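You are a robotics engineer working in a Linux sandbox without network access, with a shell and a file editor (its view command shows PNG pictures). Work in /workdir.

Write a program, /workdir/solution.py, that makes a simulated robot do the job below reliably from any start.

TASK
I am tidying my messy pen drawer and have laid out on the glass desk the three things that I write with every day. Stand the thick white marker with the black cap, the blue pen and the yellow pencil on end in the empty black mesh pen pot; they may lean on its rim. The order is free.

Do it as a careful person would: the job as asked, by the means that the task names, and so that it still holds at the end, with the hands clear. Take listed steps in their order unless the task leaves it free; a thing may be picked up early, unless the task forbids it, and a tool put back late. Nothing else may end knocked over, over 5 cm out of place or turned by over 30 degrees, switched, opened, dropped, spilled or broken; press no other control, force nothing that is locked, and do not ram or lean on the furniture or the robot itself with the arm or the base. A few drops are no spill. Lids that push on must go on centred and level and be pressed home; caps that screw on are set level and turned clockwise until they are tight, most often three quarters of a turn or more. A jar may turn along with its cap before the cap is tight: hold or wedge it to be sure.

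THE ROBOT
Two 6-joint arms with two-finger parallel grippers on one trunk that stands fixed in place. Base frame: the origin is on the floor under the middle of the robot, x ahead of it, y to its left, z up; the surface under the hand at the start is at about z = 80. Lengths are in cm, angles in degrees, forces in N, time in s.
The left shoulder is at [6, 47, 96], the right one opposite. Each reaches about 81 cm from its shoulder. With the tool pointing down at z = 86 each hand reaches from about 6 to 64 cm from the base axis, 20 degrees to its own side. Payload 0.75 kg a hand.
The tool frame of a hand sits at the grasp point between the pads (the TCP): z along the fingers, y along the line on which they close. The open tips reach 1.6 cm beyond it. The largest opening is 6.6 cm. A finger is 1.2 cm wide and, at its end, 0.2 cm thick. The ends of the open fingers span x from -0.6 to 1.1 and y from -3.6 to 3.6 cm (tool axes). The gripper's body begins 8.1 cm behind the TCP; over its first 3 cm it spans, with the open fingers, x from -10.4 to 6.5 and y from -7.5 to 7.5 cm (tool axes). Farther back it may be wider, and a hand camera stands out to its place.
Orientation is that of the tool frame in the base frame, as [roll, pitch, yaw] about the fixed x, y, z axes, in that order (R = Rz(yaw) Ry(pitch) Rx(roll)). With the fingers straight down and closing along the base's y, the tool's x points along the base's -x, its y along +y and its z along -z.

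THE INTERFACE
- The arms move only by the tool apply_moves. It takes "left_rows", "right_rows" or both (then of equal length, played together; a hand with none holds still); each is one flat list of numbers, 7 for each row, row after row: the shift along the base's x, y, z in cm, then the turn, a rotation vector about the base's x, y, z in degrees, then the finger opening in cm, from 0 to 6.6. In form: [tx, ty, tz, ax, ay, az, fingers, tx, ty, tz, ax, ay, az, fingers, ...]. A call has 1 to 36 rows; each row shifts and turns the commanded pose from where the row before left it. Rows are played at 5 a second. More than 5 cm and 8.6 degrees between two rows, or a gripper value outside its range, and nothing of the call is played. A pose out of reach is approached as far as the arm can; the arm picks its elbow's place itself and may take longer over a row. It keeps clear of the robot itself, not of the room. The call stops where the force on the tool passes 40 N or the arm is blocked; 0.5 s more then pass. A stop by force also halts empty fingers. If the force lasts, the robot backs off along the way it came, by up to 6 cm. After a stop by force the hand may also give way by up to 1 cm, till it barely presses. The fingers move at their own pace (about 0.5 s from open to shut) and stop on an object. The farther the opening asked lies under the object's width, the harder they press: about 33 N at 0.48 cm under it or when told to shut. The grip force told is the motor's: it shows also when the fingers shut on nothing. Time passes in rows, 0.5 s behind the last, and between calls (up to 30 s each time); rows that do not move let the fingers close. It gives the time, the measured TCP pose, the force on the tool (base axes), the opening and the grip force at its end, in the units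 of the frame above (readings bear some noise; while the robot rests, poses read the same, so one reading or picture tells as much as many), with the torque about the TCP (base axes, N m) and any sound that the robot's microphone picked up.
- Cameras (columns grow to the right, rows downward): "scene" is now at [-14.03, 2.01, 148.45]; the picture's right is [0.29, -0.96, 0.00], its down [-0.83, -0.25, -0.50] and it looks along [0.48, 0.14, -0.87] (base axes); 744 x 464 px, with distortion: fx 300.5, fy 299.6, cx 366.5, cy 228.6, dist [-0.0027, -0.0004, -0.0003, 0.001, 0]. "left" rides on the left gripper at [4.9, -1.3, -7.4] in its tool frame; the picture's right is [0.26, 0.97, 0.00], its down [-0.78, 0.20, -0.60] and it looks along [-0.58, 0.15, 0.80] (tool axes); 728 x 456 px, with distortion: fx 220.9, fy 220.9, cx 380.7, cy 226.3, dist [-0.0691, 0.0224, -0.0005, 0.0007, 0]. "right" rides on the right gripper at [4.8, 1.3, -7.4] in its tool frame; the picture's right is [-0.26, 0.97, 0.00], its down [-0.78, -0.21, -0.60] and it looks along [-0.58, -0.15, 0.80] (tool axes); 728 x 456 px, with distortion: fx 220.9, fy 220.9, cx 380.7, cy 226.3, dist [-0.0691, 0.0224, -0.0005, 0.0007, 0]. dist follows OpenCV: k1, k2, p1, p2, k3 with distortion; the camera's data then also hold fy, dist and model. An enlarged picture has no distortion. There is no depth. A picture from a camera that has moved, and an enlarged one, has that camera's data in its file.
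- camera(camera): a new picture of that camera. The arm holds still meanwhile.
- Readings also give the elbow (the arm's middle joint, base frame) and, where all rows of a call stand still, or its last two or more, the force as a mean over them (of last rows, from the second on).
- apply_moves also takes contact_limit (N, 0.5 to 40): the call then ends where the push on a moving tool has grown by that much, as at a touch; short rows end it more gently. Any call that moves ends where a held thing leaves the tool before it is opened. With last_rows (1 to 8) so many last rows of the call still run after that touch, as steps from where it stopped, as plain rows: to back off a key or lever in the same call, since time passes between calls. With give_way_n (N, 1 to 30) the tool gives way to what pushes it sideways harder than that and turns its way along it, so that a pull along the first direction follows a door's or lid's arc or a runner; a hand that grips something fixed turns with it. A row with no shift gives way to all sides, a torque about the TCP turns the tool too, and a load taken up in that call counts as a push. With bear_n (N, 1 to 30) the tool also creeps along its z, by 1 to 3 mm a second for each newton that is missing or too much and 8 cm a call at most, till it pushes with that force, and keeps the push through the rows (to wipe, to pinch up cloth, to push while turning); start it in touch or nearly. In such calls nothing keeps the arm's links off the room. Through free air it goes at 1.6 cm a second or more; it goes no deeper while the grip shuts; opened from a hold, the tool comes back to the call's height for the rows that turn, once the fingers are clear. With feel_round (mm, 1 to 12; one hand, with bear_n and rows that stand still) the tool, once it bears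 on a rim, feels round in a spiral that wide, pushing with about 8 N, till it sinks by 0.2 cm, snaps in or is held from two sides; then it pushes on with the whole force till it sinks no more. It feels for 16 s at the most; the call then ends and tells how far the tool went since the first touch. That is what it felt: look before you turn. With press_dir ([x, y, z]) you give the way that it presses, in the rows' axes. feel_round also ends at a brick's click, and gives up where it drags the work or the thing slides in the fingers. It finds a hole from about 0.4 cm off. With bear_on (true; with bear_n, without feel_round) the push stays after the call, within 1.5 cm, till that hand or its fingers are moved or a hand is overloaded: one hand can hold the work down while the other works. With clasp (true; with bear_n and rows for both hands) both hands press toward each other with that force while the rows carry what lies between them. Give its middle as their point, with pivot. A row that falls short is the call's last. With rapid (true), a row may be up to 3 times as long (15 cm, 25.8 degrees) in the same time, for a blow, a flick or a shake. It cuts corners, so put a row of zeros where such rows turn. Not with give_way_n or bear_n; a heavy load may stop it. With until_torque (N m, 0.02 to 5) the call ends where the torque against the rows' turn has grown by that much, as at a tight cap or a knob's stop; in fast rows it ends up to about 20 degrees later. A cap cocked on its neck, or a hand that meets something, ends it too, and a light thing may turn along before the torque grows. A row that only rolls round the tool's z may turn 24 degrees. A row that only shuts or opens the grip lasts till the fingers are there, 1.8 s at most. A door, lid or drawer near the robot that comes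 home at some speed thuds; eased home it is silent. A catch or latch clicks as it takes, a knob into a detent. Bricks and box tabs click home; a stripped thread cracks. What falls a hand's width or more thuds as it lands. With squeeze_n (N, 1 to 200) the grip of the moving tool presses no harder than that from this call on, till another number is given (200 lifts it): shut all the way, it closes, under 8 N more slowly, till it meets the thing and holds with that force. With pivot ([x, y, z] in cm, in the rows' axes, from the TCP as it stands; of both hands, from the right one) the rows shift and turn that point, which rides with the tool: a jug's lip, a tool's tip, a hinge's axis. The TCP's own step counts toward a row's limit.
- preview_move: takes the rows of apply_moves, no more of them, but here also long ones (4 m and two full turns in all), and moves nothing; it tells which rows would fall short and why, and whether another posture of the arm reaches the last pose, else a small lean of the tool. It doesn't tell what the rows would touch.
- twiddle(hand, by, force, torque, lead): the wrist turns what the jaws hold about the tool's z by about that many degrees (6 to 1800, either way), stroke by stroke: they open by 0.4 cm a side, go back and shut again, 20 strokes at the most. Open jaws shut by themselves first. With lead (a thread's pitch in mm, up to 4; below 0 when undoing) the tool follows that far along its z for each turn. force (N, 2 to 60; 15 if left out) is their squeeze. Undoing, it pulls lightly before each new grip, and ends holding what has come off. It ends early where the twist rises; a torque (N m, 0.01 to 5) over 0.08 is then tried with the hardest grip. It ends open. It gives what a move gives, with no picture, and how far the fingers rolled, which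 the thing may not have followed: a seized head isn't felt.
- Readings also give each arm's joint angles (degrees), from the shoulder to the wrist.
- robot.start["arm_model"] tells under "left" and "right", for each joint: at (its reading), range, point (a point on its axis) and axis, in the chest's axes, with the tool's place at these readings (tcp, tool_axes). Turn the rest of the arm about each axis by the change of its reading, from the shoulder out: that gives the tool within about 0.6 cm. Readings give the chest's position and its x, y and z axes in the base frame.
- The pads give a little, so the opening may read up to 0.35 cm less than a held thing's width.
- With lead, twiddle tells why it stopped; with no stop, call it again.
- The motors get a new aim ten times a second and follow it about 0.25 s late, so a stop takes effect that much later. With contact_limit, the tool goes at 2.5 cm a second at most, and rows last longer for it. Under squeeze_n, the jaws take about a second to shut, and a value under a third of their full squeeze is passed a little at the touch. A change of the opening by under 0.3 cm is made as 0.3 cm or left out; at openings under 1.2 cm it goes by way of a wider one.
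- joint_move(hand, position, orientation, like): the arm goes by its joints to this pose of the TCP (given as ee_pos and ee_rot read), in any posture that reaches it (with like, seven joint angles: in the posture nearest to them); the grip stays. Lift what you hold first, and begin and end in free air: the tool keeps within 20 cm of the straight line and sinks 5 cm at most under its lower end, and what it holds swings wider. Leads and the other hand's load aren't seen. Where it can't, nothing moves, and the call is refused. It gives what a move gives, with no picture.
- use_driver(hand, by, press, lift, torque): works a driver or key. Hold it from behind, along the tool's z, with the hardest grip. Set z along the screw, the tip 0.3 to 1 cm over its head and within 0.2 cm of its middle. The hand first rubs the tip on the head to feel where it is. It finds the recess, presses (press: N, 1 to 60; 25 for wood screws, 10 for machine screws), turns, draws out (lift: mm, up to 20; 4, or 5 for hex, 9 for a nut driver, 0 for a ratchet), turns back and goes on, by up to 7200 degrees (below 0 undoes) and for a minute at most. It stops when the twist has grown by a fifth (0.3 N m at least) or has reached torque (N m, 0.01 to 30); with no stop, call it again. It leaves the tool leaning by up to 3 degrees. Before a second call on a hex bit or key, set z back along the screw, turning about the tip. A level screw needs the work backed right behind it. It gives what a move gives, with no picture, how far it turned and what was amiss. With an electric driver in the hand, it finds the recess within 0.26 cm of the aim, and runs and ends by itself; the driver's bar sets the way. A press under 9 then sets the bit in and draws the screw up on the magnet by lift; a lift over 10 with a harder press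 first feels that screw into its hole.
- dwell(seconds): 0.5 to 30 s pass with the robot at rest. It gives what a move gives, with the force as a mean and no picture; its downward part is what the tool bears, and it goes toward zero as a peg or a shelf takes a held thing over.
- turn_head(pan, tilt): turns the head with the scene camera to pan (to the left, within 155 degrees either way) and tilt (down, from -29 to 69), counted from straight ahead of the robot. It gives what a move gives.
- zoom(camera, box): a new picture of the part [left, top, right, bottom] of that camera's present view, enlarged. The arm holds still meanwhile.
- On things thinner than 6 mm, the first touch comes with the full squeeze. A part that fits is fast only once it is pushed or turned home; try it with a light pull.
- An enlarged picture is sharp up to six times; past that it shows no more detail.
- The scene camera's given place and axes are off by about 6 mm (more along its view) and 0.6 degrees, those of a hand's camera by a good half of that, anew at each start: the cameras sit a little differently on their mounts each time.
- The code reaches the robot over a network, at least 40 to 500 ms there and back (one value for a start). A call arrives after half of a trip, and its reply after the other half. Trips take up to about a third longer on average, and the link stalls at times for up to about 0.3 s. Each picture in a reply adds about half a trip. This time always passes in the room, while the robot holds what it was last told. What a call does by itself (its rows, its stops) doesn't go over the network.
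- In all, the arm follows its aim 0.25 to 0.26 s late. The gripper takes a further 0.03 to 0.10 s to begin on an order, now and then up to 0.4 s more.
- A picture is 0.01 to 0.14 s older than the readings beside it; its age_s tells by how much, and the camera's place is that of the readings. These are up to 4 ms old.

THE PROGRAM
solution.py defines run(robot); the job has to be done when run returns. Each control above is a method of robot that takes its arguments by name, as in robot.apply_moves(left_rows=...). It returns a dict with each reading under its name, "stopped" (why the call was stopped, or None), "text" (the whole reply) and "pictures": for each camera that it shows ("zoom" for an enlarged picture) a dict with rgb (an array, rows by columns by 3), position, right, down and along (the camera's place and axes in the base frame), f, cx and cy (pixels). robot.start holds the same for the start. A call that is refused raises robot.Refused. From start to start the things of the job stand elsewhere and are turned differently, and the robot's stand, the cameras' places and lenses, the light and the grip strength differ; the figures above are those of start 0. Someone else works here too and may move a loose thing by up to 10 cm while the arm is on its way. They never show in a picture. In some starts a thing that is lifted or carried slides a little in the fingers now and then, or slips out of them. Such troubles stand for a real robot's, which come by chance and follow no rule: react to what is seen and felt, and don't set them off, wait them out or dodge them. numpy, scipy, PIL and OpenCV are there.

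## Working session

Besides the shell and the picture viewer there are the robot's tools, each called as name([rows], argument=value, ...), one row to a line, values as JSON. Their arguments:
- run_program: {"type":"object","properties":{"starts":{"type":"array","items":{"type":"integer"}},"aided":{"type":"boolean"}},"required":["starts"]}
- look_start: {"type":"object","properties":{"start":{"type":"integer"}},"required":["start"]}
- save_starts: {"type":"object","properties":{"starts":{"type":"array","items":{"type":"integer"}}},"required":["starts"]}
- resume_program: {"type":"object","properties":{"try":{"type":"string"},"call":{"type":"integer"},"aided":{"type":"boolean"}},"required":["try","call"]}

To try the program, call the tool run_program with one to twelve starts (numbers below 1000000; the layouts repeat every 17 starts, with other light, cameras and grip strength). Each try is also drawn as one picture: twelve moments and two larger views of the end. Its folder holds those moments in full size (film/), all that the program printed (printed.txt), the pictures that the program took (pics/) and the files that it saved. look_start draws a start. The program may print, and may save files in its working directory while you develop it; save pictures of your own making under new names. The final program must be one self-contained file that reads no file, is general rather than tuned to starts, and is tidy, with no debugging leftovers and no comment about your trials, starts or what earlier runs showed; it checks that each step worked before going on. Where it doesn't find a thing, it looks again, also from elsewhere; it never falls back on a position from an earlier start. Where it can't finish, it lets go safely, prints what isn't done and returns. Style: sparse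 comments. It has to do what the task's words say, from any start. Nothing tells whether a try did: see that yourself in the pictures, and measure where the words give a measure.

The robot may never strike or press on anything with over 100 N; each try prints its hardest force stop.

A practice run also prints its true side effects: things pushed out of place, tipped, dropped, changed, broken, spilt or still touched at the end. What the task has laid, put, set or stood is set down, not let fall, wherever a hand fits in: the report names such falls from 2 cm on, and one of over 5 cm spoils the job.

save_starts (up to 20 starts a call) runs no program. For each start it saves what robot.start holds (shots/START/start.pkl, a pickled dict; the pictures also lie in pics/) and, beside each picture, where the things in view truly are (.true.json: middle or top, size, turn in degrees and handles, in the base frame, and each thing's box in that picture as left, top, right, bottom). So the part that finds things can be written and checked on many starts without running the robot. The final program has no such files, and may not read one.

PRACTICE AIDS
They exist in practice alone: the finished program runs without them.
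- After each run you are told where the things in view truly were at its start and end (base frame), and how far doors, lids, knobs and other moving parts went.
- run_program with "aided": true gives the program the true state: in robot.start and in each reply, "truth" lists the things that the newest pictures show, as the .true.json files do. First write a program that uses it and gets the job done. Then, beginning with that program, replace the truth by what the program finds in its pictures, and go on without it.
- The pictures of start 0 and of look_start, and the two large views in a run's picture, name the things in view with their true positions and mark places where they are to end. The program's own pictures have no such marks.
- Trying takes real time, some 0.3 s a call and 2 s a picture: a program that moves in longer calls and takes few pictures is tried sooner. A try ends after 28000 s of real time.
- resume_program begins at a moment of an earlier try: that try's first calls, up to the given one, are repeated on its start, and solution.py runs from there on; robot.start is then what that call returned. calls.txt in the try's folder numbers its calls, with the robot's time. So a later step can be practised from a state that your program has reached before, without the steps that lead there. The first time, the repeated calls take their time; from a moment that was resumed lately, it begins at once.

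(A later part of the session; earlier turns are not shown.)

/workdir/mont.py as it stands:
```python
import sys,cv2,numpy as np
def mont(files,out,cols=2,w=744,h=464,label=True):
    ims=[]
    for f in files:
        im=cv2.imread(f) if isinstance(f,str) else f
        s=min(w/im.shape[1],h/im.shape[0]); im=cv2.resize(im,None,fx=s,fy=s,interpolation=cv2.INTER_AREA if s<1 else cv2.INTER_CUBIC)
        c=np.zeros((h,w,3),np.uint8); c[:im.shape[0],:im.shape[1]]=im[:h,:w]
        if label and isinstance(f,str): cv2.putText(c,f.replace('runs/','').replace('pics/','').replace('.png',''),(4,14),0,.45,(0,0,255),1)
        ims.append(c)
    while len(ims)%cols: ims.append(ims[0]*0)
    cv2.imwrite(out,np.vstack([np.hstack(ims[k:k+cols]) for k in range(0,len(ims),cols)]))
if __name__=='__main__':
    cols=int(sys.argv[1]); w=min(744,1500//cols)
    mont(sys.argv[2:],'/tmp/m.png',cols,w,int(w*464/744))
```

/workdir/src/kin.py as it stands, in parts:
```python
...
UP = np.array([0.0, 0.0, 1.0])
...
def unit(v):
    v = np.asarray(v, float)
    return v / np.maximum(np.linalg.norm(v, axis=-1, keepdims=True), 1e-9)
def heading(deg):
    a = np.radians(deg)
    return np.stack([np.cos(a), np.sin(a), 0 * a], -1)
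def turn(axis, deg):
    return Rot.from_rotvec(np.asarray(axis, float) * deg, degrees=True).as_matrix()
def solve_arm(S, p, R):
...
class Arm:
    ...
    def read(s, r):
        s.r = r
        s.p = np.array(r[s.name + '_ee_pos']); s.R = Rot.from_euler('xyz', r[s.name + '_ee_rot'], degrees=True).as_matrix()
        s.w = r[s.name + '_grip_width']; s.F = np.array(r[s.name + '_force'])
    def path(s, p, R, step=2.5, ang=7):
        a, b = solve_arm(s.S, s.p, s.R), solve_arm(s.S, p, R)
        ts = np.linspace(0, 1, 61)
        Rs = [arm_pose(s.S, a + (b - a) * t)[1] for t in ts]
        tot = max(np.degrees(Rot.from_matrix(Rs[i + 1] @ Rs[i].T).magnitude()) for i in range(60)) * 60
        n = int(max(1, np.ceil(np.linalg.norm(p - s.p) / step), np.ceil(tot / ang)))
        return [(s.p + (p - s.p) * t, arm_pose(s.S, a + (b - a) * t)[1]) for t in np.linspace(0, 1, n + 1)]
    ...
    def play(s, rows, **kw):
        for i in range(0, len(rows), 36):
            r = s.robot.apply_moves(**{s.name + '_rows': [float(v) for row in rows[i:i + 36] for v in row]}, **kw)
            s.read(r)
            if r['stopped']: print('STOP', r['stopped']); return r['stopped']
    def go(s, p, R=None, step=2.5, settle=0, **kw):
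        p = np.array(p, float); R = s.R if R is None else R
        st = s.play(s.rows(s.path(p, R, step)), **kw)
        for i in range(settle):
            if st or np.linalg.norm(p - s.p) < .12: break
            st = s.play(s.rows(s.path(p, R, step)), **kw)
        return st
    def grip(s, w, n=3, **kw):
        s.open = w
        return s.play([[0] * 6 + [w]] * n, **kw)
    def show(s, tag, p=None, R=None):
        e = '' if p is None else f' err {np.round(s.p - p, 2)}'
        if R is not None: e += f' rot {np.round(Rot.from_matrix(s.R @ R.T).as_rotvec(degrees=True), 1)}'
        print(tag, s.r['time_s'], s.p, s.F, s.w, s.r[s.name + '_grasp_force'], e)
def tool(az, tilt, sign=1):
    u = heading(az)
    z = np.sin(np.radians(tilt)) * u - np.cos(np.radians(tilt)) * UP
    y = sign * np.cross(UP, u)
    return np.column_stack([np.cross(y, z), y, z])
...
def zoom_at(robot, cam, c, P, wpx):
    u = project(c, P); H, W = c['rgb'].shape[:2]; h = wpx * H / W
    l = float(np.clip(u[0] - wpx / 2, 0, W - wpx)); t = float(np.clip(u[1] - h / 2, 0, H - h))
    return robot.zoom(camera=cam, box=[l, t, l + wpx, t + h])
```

View /tmp/m.png

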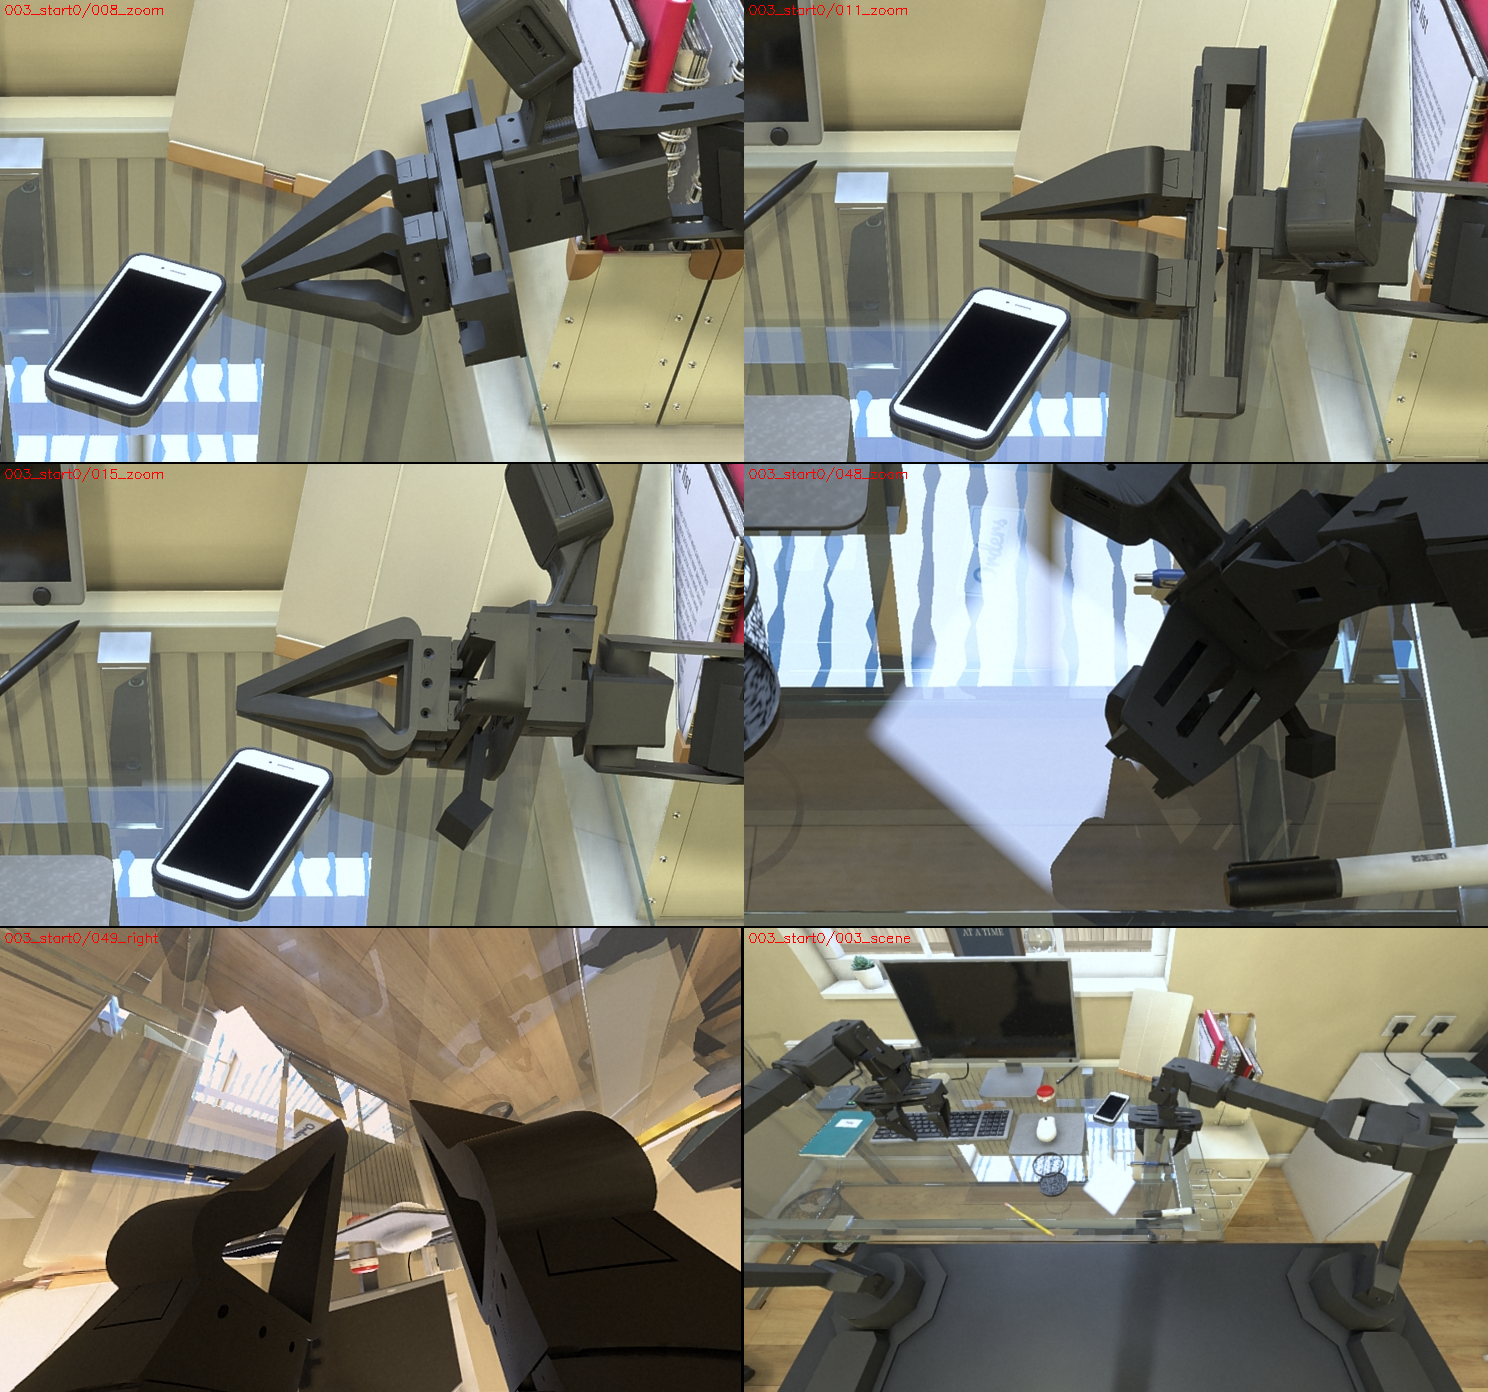

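```bash
cd /workdir; cat > src/aided.py <<'E'
import json
PENS = {'marker pen': (13.5, .9, 2.0), 'rubber-grip pen': (14.2, .5, 2.6), 'pencil': (17.2, .4, 3.0)}
def hand_points(w):
    pts = []
    for t in np.arange(0, 7.1, 1.0):
        hw, th = .55 + .37 * min(t, 6), .2 + .37 * min(t, 6)
        for s in (1, -1):
            for x in np.linspace(-hw, hw, 2 + int(hw)):
                pts += [[x, s * w / 2, 1.6 - t], [x, s * (w / 2 + th), 1.6 - t]]
    pts += [[x, y, z] for x in (-2, 1, 3.6) for y in np.linspace(-7.5, 7.5, 7) for z in (-6.8, -10)]
    pts += [[6.5, y, z] for y in (-2.2, 2.2) for z in (-7, -9)]
    pts += [[x, y, z] for x, z in ((-10.4, -9.4), (-8.4, -10), (-6.2, -11), (-10, -12.5)) for y in (-2.2, 0, 2.2)]
    pts += [[x, y, z] for x in (-3, 3) for y in (-3, 3) for z in (-13, -17, -21)]
    return np.array(pts)
def seg_dist(P, a, b):
    d = b - a
    t = np.clip((P - a) @ d / (d @ d), 0, 1)
    return np.linalg.norm(P - a - t[..., None] * d, axis=-1)
def pot_dist(P, c):
    return np.hypot(np.maximum(np.linalg.norm(P[..., :2] - c[:2], axis=-1) - 4, 0), np.maximum(P[..., 2] - 89.8, 0))
def strain(q):
    if q is None: return 1e3
    over = [q[1] - 125, 18 - q[1], q[1] - q[2] - 150, 22 - (q[1] - q[2]), abs(q[3]) - 120, q[4] - 116, 22 - q[4], abs(q[5]) - 165]
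    return 1e3 if max(over) > 0 else abs(q[3]) / 90 + abs(q[5]) / 200 + max(0, 50 - (q[1] - q[2])) / 10
def things(r):
    return {t['name']: t for t in r['truth'] if 'centre' in t}
LOG = []
def snap(robot, tag, cam, arms, P=None, c=None, wpx=None, **kw):
    r = robot.camera(camera=cam) if P is None else zoom_at(robot, cam, c, P, wpx)
    v = list(r['pictures'].values())[0]
    import pickle
    LOG.append(dict(tag=tag, cam=cam, view=v, truth=r['truth'], arms={a.name: (a.p, a.R, a.w) for a in arms}, **kw))
    pickle.dump(LOG[-1], open(f'snap{len(LOG):03d}_{tag}_{cam}.pkl', 'wb'))
    return v, things(r)
def travel(a, p, R, settle=1):
    rows = a.rows(a.path(np.array(p, float), R)); rows += [[0] * 6 + [a.open]] * 2
    st = a.play(rows)
    for i in range(settle):
        if not st and np.linalg.norm(a.p - p) > .2: st = a.play(a.rows(a.path(np.array(p, float), R)) + [[0] * 6 + [a.open]])
    return st
def run(robot):
    arms = [Arm(robot, 'left'), Arm(robot, 'right')]
    rest = lambda a: (np.array([30, np.sign(a.S[1]) * 38, 108.]), tool(0, 0))
    for a in arms:
        a.go(a.p + [0, 0, max(0, 106 - a.p[2])]); a.go(*rest(a))
    robot.turn_head(pan=-2, tilt=53)
    sc, T = snap(robot, 'wide', 'scene', arms)
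    inpot = []
    for name, (L, rad, g) in PENS.items():
        v, T2 = snap(robot, 'desk', 'scene', arms, [36, -3, 80], sc, 310); T.update(T2)
        pot = np.array(T['pen pot']['centre']); c = np.array(T[name]['centre']); best = None
        for a in arms:
            for yaw in (T[name]['yaw'], T[name]['yaw'] + 180):
                for tilt, sign in ((28, 1), (28, -1), (15, 1), (15, -1)):
                    u = heading(yaw); R = tool(yaw, tilt, sign); G = c - u * (L / 2 - g)
                    p = G - R[:, 2] * (1.68 - rad) / np.cos(np.radians(tilt))
                    cost = max(strain(solve_arm(a.S, p + h * UP, R)) for h in (0, 9, 18))
                    cl = pot_dist(hand_points(3.6) @ R.T + p, pot).min()
                    cost += 10 * max(0, 2.5 - cl) + (28 - tilt) / 8 + .5 * (sign > 0) + np.linalg.norm(p - a.S) / 20
                    if cost > 100: continue
                    tip = R.T @ (G + u * (L - g) - p); ax = R.T @ u
                    for az in range(-180, 180, 15):
                      for psi in range(0, 360, 30):
                        d = turn(heading(psi + 90), 11) @ -UP
                        y = sign * unit(np.cross(-d, heading(az)))
                        R2 = np.column_stack([d, y, np.cross(d, y)]) @ np.column_stack([ax, [0, 1, 0], np.cross(ax, [0, 1, 0])]).T
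                        q = solve_arm(a.S, np.r_[pot[:2], 80.4] - R2 @ tip, R2)
                        s1 = strain(q)
                        if s1 > 100 or (best and cost + s1 > best[0]): continue
                        s1 = max(s1, strain(solve_arm(a.S, np.r_[pot[:2], 80.4] - R2 @ tip - 13 * d, R2)))
                        for F in ([np.r_[pot[:2], 80.5] - .5 * heading(psi)] if not inpot else [np.r_[pot[:2], 80.5] + 2.1 * heading(k) for k in range(0, 360, 30)]):
                            P = F - d * np.linspace(0, L, 15)[:, None]
                            gap = (3.7 - rad - np.linalg.norm(P[P[:, 2] < 90.5, :2] - pot[:2], axis=1)).min()
                            H = hand_points(2 * rad + 1.5) @ R2.T + F - R2 @ tip
                            hg = pot_dist(H, pot).min() + .7
                            for A, B, r2 in inpot:
                                gap = min(gap, seg_dist(P, A, B).min() - rad - r2); hg = min(hg, seg_dist(H, A, B).min() - r2)
                            tot = cost + s1 - 5 * min(gap, 1.5) - 2 * min(hg, 2.5) + 12.5 - (0 if inpot else .5 * np.cos(np.radians(psi))) + .5
                            if best is None or tot < best[0]: best = (tot, a, p, R, u, tip, R2, F, d, gap, hg, tilt, sign, az, psi)
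        tot, a, p, R, u, tip, R2, F, d, gap, hg, tilt, sign, az, psi = best
        b = arms[a is arms[0]]
        print(name, a.name, 'cost %.1f gap %.1f hg %.1f' % (tot, gap, hg), tilt, sign, az, psi)
        info = dict(pen=name, hand=a.name, u=u, tip=tip, ax=R.T @ u)
        a.open = 6.6
        travel(a, np.r_[p[:2], 103], R, 0)
        snap(robot, 'high', a.name, arms, **info)
        a.open = 4.0
        travel(a, p + 8 * UP, R, 2); a.show('hover', p + 8 * UP, R); snap(robot, 'hover', a.name, arms, **info)
        snap(robot, 'deskbusy', 'scene', arms, [36, -3, 80], sc, 310, **info)
        travel(a, p + 3 * UP, R, 2); a.show('low', p + 3 * UP, R); _, T2 = snap(robot, 'low', a.name, arms, **info)
        for i in range(9):
            z = a.p[2]; a.play([[*(.5 * (p - a.p)[:2]), -max(.5, z - p[2] - .6), 0, 0, 0, a.open], [0] * 6 + [a.open]])
            if z - a.p[2] < .2 and a.p[2] < p[2] + 1: break
        a.show('touch', p, R); snap(robot, 'touch', a.name, arms, **info)
        a.grip(0, 4); a.show('shut')
        snap(robot, 'shut', a.name, arms, **info)
        a.go(a.p + 18 * UP); a.show('lift')
        if a.w < rad: print('LOST'); a.open = 6.6; a.go(*rest(a)); continue
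        above = F - R2 @ tip - 12 * d
        travel(a, above, R2, 2); a.show('above', above, R2)
        s = np.sign(b.S[1]); Ro = tool(-s * 82, 50)
        travel(b, np.r_[pot[:2], 103] - 18 * heading(-s * 82), Ro, 0)
        _, T2 = snap(robot, 'above', 'scene', arms, np.r_[pot[:2], 95], sc, 190, **info)
        print('held', T2.get(name), 'expected centre', a.p + a.R @ (tip - info['ax'] * L / 2), 'dir', a.R @ info['ax'])
        snap(robot, 'above', b.name, arms, **info); snap(robot, 'aboveown', a.name, arms, **info)
        travel(a, above + 7 * d, R2, 1)
        snap(robot, 'mid', 'scene', arms, np.r_[pot[:2], 92], sc, 190, **info); snap(robot, 'mid', b.name, arms, **info)
        travel(a, above + 11.7 * d, R2, 1); a.show('down', above + 11.7 * d, R2)
        _, T2 = snap(robot, 'down', 'scene', arms, np.r_[pot[:2], 90], sc, 190, **info); snap(robot, 'down', b.name, arms, **info)
        print('down', T2.get(name), T2.get('pen pot'))
        a.grip(2 * rad + 1.5, 5)
        a.go(a.p - 6 * a.R[:, 2] + 2 * UP); a.go(a.p + 8 * UP); a.open = 6.6; a.go(*rest(a))
        _, T2 = snap(robot, 'after', 'scene', arms, np.r_[pot[:2], 90], sc, 190, **info); snap(robot, 'after', b.name, arms, **info)
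        print('after', T2.get(name), T2.get('pen pot'))
        t = T2[name]; el = np.arcsin(np.clip((t['foot_top_z'][1] - t['foot_top_z'][0] - rad * .7) / L, 0, 1)); h = heading(t['yaw']); cc = np.array(t['centre'])
        if h @ (cc - pot) < 0: h = -h
        e = h * np.cos(el) + UP * np.sin(el); inpot.append((cc - e * L / 2, cc + e * L / 2, rad))
        b.go(*rest(b))
E
cat src/kin.py src/aided.py > solution.py
```

```text
(no output)
```

run_program(starts=[1], aided=true)

```text
start 1: the program crashed; ended at 8 s after 7 calls; force stops 0; side effects: none; picture: runs/004_start1/film.png
truly, at the start (base frame, cm): marker pen middle [32.0, -6.0, 80.9], turned 2.0 degrees; pen pot top [50.8, -0.1, 80.4], turned -96.0 degrees; pencil middle [27.1, 9.8, 80.4], turned 48.0 degrees; rubber-grip pen middle [47.0, -21.9, 80.5], turned 4.0 degrees; pen pot middle [50.8, -0.1, 84.9], turned -96.0 degrees; computer mouse middle [58.0, 17.0, 82.2], turned -82.0 degrees; mouse mat middle [57.5, 16.5, 80.2], turned -90.0 degrees
truly, at the end (base frame, cm): marker pen middle [32.0, -6.0, 80.9], turned 2.0 degrees; pen pot top [50.8, -0.1, 80.4], turned -96.0 degrees; pencil middle [27.1, 9.8, 80.4], turned 48.0 degrees; rubber-grip pen middle [47.0, -21.9, 80.5], turned 4.0 degrees; keyboard middle [60.0, 51.5, 81.3], turned -88.0 degrees; computer mouse middle [58.0, 17.0, 82.2], turned -82.0 degrees; mouse mat middle [57.5, 16.5, 80.2], turned -90.0 degrees
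Traceback (most recent call last):
  File "solution.py", line 139, in run
    pot = np.array(T['pen pot']['centre']); c = np.array(T[name]['centre']); best = None
                   ~^^^^^^^^^^^
KeyError: 'pen pot'
```

```bash
cd /workdir; python3 - <<'E'
s=open('src/aided.py').read()
s=s.replace("    inpot = []\n","    inpot = []; T = {**things(robot.start), **T}\n")
s=s.replace("        t = T2[name];","        if name not in T2: T2 = {**T3, **T2}\n        t = T2[name];")
s=s.replace("snap(robot, 'after', b.name, arms, **info)","_, T3 = snap(robot, 'after', b.name, arms, **info)")
open('src/aided.py','w').write(s)
E
cat src/kin.py src/aided.py > solution.py
```

```text
(no output)
```

run_program(starts=[1], aided=true)

```text
start 1: the program ran to its end; ended at 137 s after 103 calls; force stops 0; side effects: none; picture: runs/005_start1/film.png
truly, at the start (base frame, cm): marker pen middle [32.0, -6.0, 80.9], turned 2.0 degrees; pen pot top [50.8, -0.1, 80.4], turned -96.0 degrees; pencil middle [27.1, 9.8, 80.4], turned 48.0 degrees; rubber-grip pen middle [47.0, -21.9, 80.5], turned 4.0 degrees; pen pot middle [50.8, -0.1, 84.9], turned -96.0 degrees; computer mouse middle [58.0, 17.0, 82.2], turned -82.0 degrees; mouse mat middle [57.5, 16.5, 80.2], turned -90.0 degrees
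truly, at the end (base frame, cm): marker pen middle [33.6, -12.5, 81.0], turned -23.0 degrees; pen pot top [50.8, -0.1, 80.4], turned -96.0 degrees; pencil middle [49.4, -1.0, 87.6], turned -165.0 degrees; rubber-grip pen middle [51.1, 0.4, 86.3], turned -161.0 degrees; keyboard middle [60.0, 51.5, 81.3], turned -88.0 degrees
truly, parts that move: yellow order book cover turns from 0 (shut) to 185 (open) degrees: -0 at the start, -0 to -0 on the way, -0 at the end; phone side button slides from 0 (shut) to 1 (open) mm: -0 at the start, -0 to -0 on the way, -0 at the end; top drawer slides from 0 (shut) to 300 (open) mm: 0 at the start, 0 to 0 on the way, 0 at the end; computer power button slides from 0 (shut) to 2 (open) mm: -0 at the start, -0 to -0 on the way, -0 at the end; dial turns from 0 (shut) to 355 (open) degrees: 0 at the start, 0 to 0 on the way, 0 at the end; tablet cover turns from 0 (shut) to 180 (open) degrees: -0 at the start, -0 to -0 on the way, -0 at the end; red hardback notebook cover turns from 0 (shut) to 185 (open) degrees: -0 at the start, -0 to -0 on the way, -0 at the end
22.23  97.35] [-0.7  0.6 -8.8] 1.04 23.3 
above 64.0 [ 54.42  -1.09 103.37] [21.5 15.5  1.4] 0.96 23.0  err [ 0.07  0.04 -1.02] rot [-0.2  0.6  0. ]
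held {'name': 'rubber-grip pen', 'centre': [53.7, -0.1, 98.2], 'size': [14.2, 1.2, 1.0], 'yaw': -179.0, 'tilt': 88, 'foot_top_z': [91.1, 105.3]} expected centre [ 5.39589448e+01 -7.94513011e-02  9.82271384e+01] dir [-0.20098372 -0.00310869 -0.97958965]
down 74.3 [52.   -1.17 93.21] [2.5 1.6 3.1] 0.96 22.8  err [-0.12 -0.04  0.3 ] rot [-0.1 -0.2  0.3]
down {'name': 'rubber-grip pen', 'centre': [51.2, 0.0, 88.0], 'size': [14.2, 1.2, 1.0], 'yaw': -179.0, 'tilt': 88, 'foot_top_z': [80.9, 95.1]} {'name': 'pen pot', 'centre': [50.8, -0.1, 84.9], 'size': [8.0, 8.0, 9.8], 'yaw': -96.0, 'tilt': 0, 'foot_top_z': [80.0, 89.8]}
after {'name': 'rubber-grip pen', 'centre': [51.1, 0.4, 86.3], 'size': [14.2, 1.2, 1.0], 'yaw': -161.0, 'tilt': 68, 'foot_top_z': [80.0, 92.5]} {'name': 'pen pot', 'centre': [50.8, -0.1, 84.9], 'size': [8.0, 8.0, 9.8], 'yaw': -96.0, 'tilt': 0, 'foot_top_z': [80.0, 89.8]}
pencil left cost 6.1 gap 1.2 hg 2.9 28 -1 90 210
hover 96.4 [31.33 14.44 89.79] [ 3.7 -2.7  6.6] 4.0 0.1  err [ 0.03 -0.03  0.11] rot [-0.2 -0.3 -0. ]
low 98.3 [31.28 14.44 84.66] [ 4.  -2.8  5.4] 4.0 0.2  err [-0.02 -0.03 -0.02] rot [ 0.1  0.3 -0.1]
touch 101.4 [31.47 14.39 81.99] [-1.   5.1 19.8] 4.12 2.3  err [ 0.17 -0.08  0.31] rot [-0.6  0.3  0.1]
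shut 103.3 [31.46 14.37 81.98] [-5.9  9.5 19.2] 0.62 22.9 
lift 105.7 [31.32 14.54 97.33] [-1.3  1.4 -8.8] 0.62 23.1 
above 113.5 [ 48.24  -2.54 107.25] [ 23.2 -17.4   4.2] 0.62 22.4  err [ 0.08 -0.1   0.24] rot [-0.2 -0.3 -0.1]
held {'name': 'pencil', 'centre': [49.2, -3.2, 100.2], 'size': [17.2, 0.8, 0.8], 'yaw': -144.0, 'tilt': 81, 'foot_top_z': [91.8, 108.7]} expected centre [ 49.32475125  -3.24129175 100.97180829] dir [ 0.16966312  0.0912913  -0.98126466]
down 123.9 [49.99 -1.71 95.82] [ 12.  -11.2   7.5] 0.56 23.3  err [-0.1  -0.39  0.3 ] rot [-0.9  0.2 -0.3]
down {'name': 'pencil', 'centre': [50.8, -2.5, 88.8], 'size': [17.2, 0.8, 0.8], 'yaw': -145.0, 'tilt': 86, 'foot_top_z': [80.4, 97.2]} {'name': 'pen pot', 'centre': [50.8, -0.1, 84.9], 'size': [8.0, 8.0, 9.8], 'yaw': -96.0, 'tilt': 0, 'foot_top_z': [80.0, 89.8]}
after {'name': 'pencil', 'centre': [49.4, -1.0, 87.6], 'size': [17.2, 0.8, 0.8], 'yaw': -165.0, 'tilt': 115, 'foot_top_z': [80.3, 95.0]} {'name': 'pen pot', 'centre': [50.8, -0.1, 84.9], 'size': [8.0, 8.0, 9.8], 'yaw': -96.0, 'tilt': 0, 'foot_top_z': [80.0, 89.8]}
```

```bash
cd /workdir; head -14 runs/005_start1/printed.txt; ls runs/005_start1 | tr '\n' ' '; cat > sm.py <<'E'
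import sys,pickle,cv2,os
from mont import mont
cols=int(sys.argv[1]); w=min(744,1500//cols); ims=[]
for f in sys.argv[2:]:
    d=pickle.load(open(f,'rb')); im=d['view']['rgb'][...,::-1].copy()
    cv2.putText(im,f.replace('runs/','').replace('snap','')[:-4],(4,20),0,.7,(0,0,255),2); ims.append(im)
mont(ims,'/tmp/m.png',cols,w,int(w*464/744))
E
python3 sm.py 3 runs/005_start1/snap0{02,03,04,05,06,07,08}*.pkl runs/005_start1/snap0{09,10,11,12,13,14,15,16,17}*.pkl
```

```text
marker pen right cost 6.4 gap 1.5 hg 1.6 28 -1 -165 330
hover 18.2 [26.67 -6.08 89.65] [-0.6  0.   3.8] 4.0 0.0  err [-0.17  0.1  -0.03] rot [0.3 0.2 0.1]
low 19.9 [26.78 -6.2  84.7 ] [1.3 2.9 5.7] 4.0 0.2  err [-0.06 -0.02  0.02] rot [-0.2 -0.  -0.1]
touch 24.0 [26.86 -6.09 81.39] [-3.2  7.1 16.7] 4.08 2.1  err [ 0.02  0.09 -0.29] rot [ 0.1 -0.6  0.4]
shut 25.7 [26.93 -6.34 81.37] [-4.1 -4.5 16.7] 0.0 14.1 
lift 28.0 [26.92 -6.51 96.54] [-1.8 -0.6 -8.6] 0.0 14.5 
LOST
rubber-grip pen right cost 5.5 gap 1.8 hg 2.0 28 -1 -120 0
hover 44.8 [ 41.96 -22.19  89.59] [1.4 2.9 6.2] 3.96 0.1  err [ 0.07  0.07 -0.09] rot [-0.1 -0.2 -0.1]
low 48.4 [ 41.9  -22.45  84.44] [5.4 3.2 0.2] 3.96 0.1  err [ 0.01 -0.19 -0.24] rot [-0.   0.3 -0.1]
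touch 52.5 [ 41.91 -22.13  81.51] [-2.6 -1.2 10.9] 3.92 0.0  err [ 0.02  0.13 -0.17] rot [-0.1 -0.4  0.1]
shut 54.2 [ 41.93 -22.    81.49] [-1.3  0.8 10.8] 1.04 22.8 
lift 56.6 [ 41.77 -22.23  97.35] [-0.7  0.6 -8.8] 1.04 23.3 
above 64.0 [ 54.42  -1.09 103.37] [21.5 15.5  1.4] 0.96 23.0  err [ 0.07  0.04 -1.02] rot [-0.2  0.6  0. ]
calls.txt film film.png pics printed.txt snap001_wide_scene.pkl snap002_desk_scene.pkl snap003_high_right.pkl snap004_hover_right.pkl snap005_deskbusy_scene.pkl snap006_low_right.pkl snap007_touch_right.pkl snap008_shut_right.pkl snap009_desk_scene.pkl snap010_high_right.pkl snap011_hover_right.pkl snap012_deskbusy_scene.pkl snap013_low_right.pkl snap014_touch_right.pkl snap015_shut_right.pkl snap016_above_scene.pkl snap017_above_left.pkl snap018_aboveown_right.pkl snap019_mid_scene.pkl snap020_mid_left.pkl snap021_down_scene.pkl snap022_down_left.pkl snap023_after_scene.pkl snap024_after_left.pkl snap025_desk_scene.pkl snap026_high_left.pkl snap027_hover_left.pkl snap028_deskbusy_scene.pkl snap029_low_left.pkl snap030_touch_left.pkl snap031_shut_left.pkl snap032_above_scene.pkl snap033_above_right.pkl snap034_aboveown_left.pkl snap035_mid_scene.pkl snap036_mid_right.pkl snap037_down_scene.pkl snap038_down_right.pkl snap039_after_scene.pkl snap040_after_right.pkl solution.py 
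```

View /tmp/m.png

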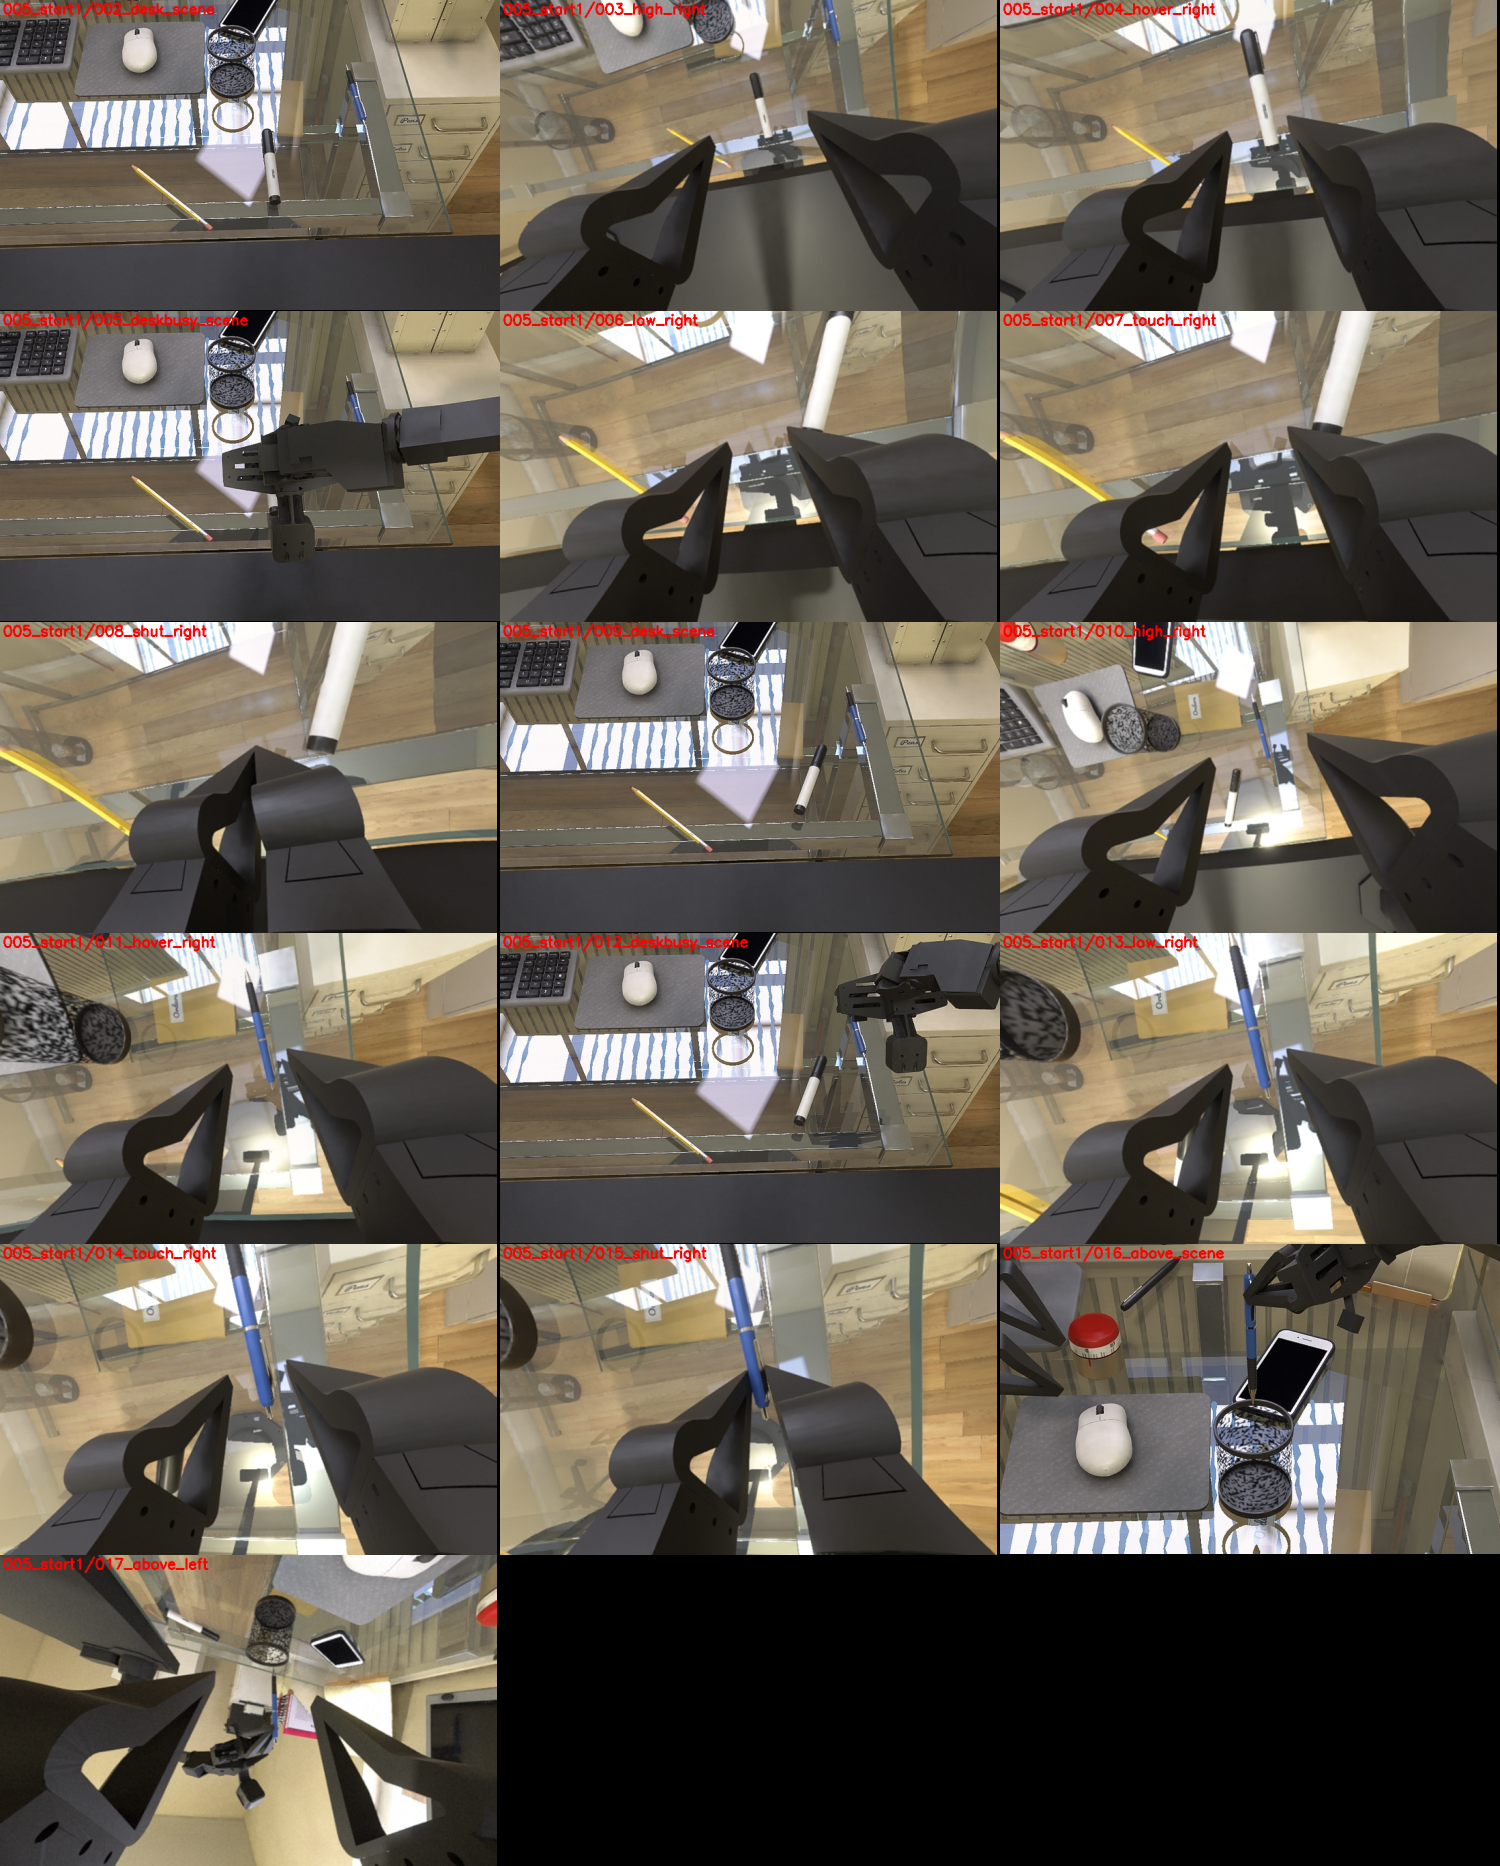

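```bash
cd /workdir; python3 - <<'E'
s=open('src/aided.py').read()
s=s.replace("    for name, (L, rad, g) in PENS.items():\n","    todo = list(PENS); tries = 0; rng = np.random.default_rng(int(abs(arms[0].r['left_ee_pos'][0]) * 1000))\n    while todo and tries < 5:\n        name = todo[0]; L, rad, g = PENS[name]; tries += 1; pref = rng.choice([-1.5, 1])\n")
s=s.replace(".5 * (sign > 0)","pref * (sign > 0)").replace("turn(heading(psi + 90), 11)","turn(heading(psi + 90), 14)")
s=s.replace("        snap(robot, 'high', a.name, arms, **info)\n","")
s=s.replace("        snap(robot, 'shut', a.name, arms, **info)\n        a.go(a.p + 18 * UP); a.show('lift')\n","        snap(robot, 'shut', a.name, arms, **info)\n        a.go(a.p + 18 * UP); a.show('lift')\n")
s=s.replace("        for i in range(9):\n","        if name in T2 and np.linalg.norm(np.array(T2[name]['centre']) - c) > 1: print('MOVED'); a.go(a.p + 20 * UP); a.go(*rest(a)); continue\n        for i in range(9):\n")
s=s.replace("        above = F","        todo.pop(0)\n        above = F")
s=s.replace("snap(robot, 'above', b.name, arms, **info); snap(robot, 'aboveown'","oc, _ = snap(robot, 'abovewide', b.name, arms, **info); ob = (np.r_[pot[:2], 93], oc, 420); snap(robot, 'above', b.name, arms, *ob, **info); snap(robot, 'aboveown'")
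for t in ('mid','down','after'): s=s.replace(f"snap(robot, '{t}', b.name, arms, **info)",f"snap(robot, '{t}', b.name, arms, *ob, **info)")
s=s.replace("'above', 'scene', arms, np.r_[pot[:2], 95], sc, 190","'above', 'scene', arms, np.r_[pot[:2], 96], sc, 215")
s=s.replace("a.go(a.p + 8 * UP); a.open = 6.6; a.go(*rest(a))","a.go(a.p + 8 * UP); a.open = 6.6; snap(robot, 'afterown', a.name, arms, **info); a.go(*rest(a))")
s=s.replace("        t = T2[name];","        if name not in T2: print('unseen'); b.go(*rest(b)); continue\n        t = T2[name];")
s=s.replace("v, T2 = snap(robot, 'desk', 'scene', arms, [36, -3, 80], sc, 310)","v, T2 = snap(robot, 'desk', 'scene', arms, [40, -3, 80], sc, 320)")
s=s.replace("print('held', T2.get(name), 'expected centre', a.p + a.R @ (tip - info['ax'] * L / 2), 'dir', a.R @ info['ax'])","print('held', T2.get(name), 'expected centre', np.round(a.p + a.R @ (tip - info['ax'] * L / 2), 1), 'dir', np.round(a.R @ info['ax'], 2))")
s=s.replace("    LOG.append(dict(","    kw['T0'] = things(robot.start)\n    LOG.append(dict(")
open('src/aided.py','w').write(s)
E
cat src/kin.py src/aided.py > solution.py; df -h /workdir | tail -1
```

```text
/dev/vda        252G  1.5G   80G   2% /
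```

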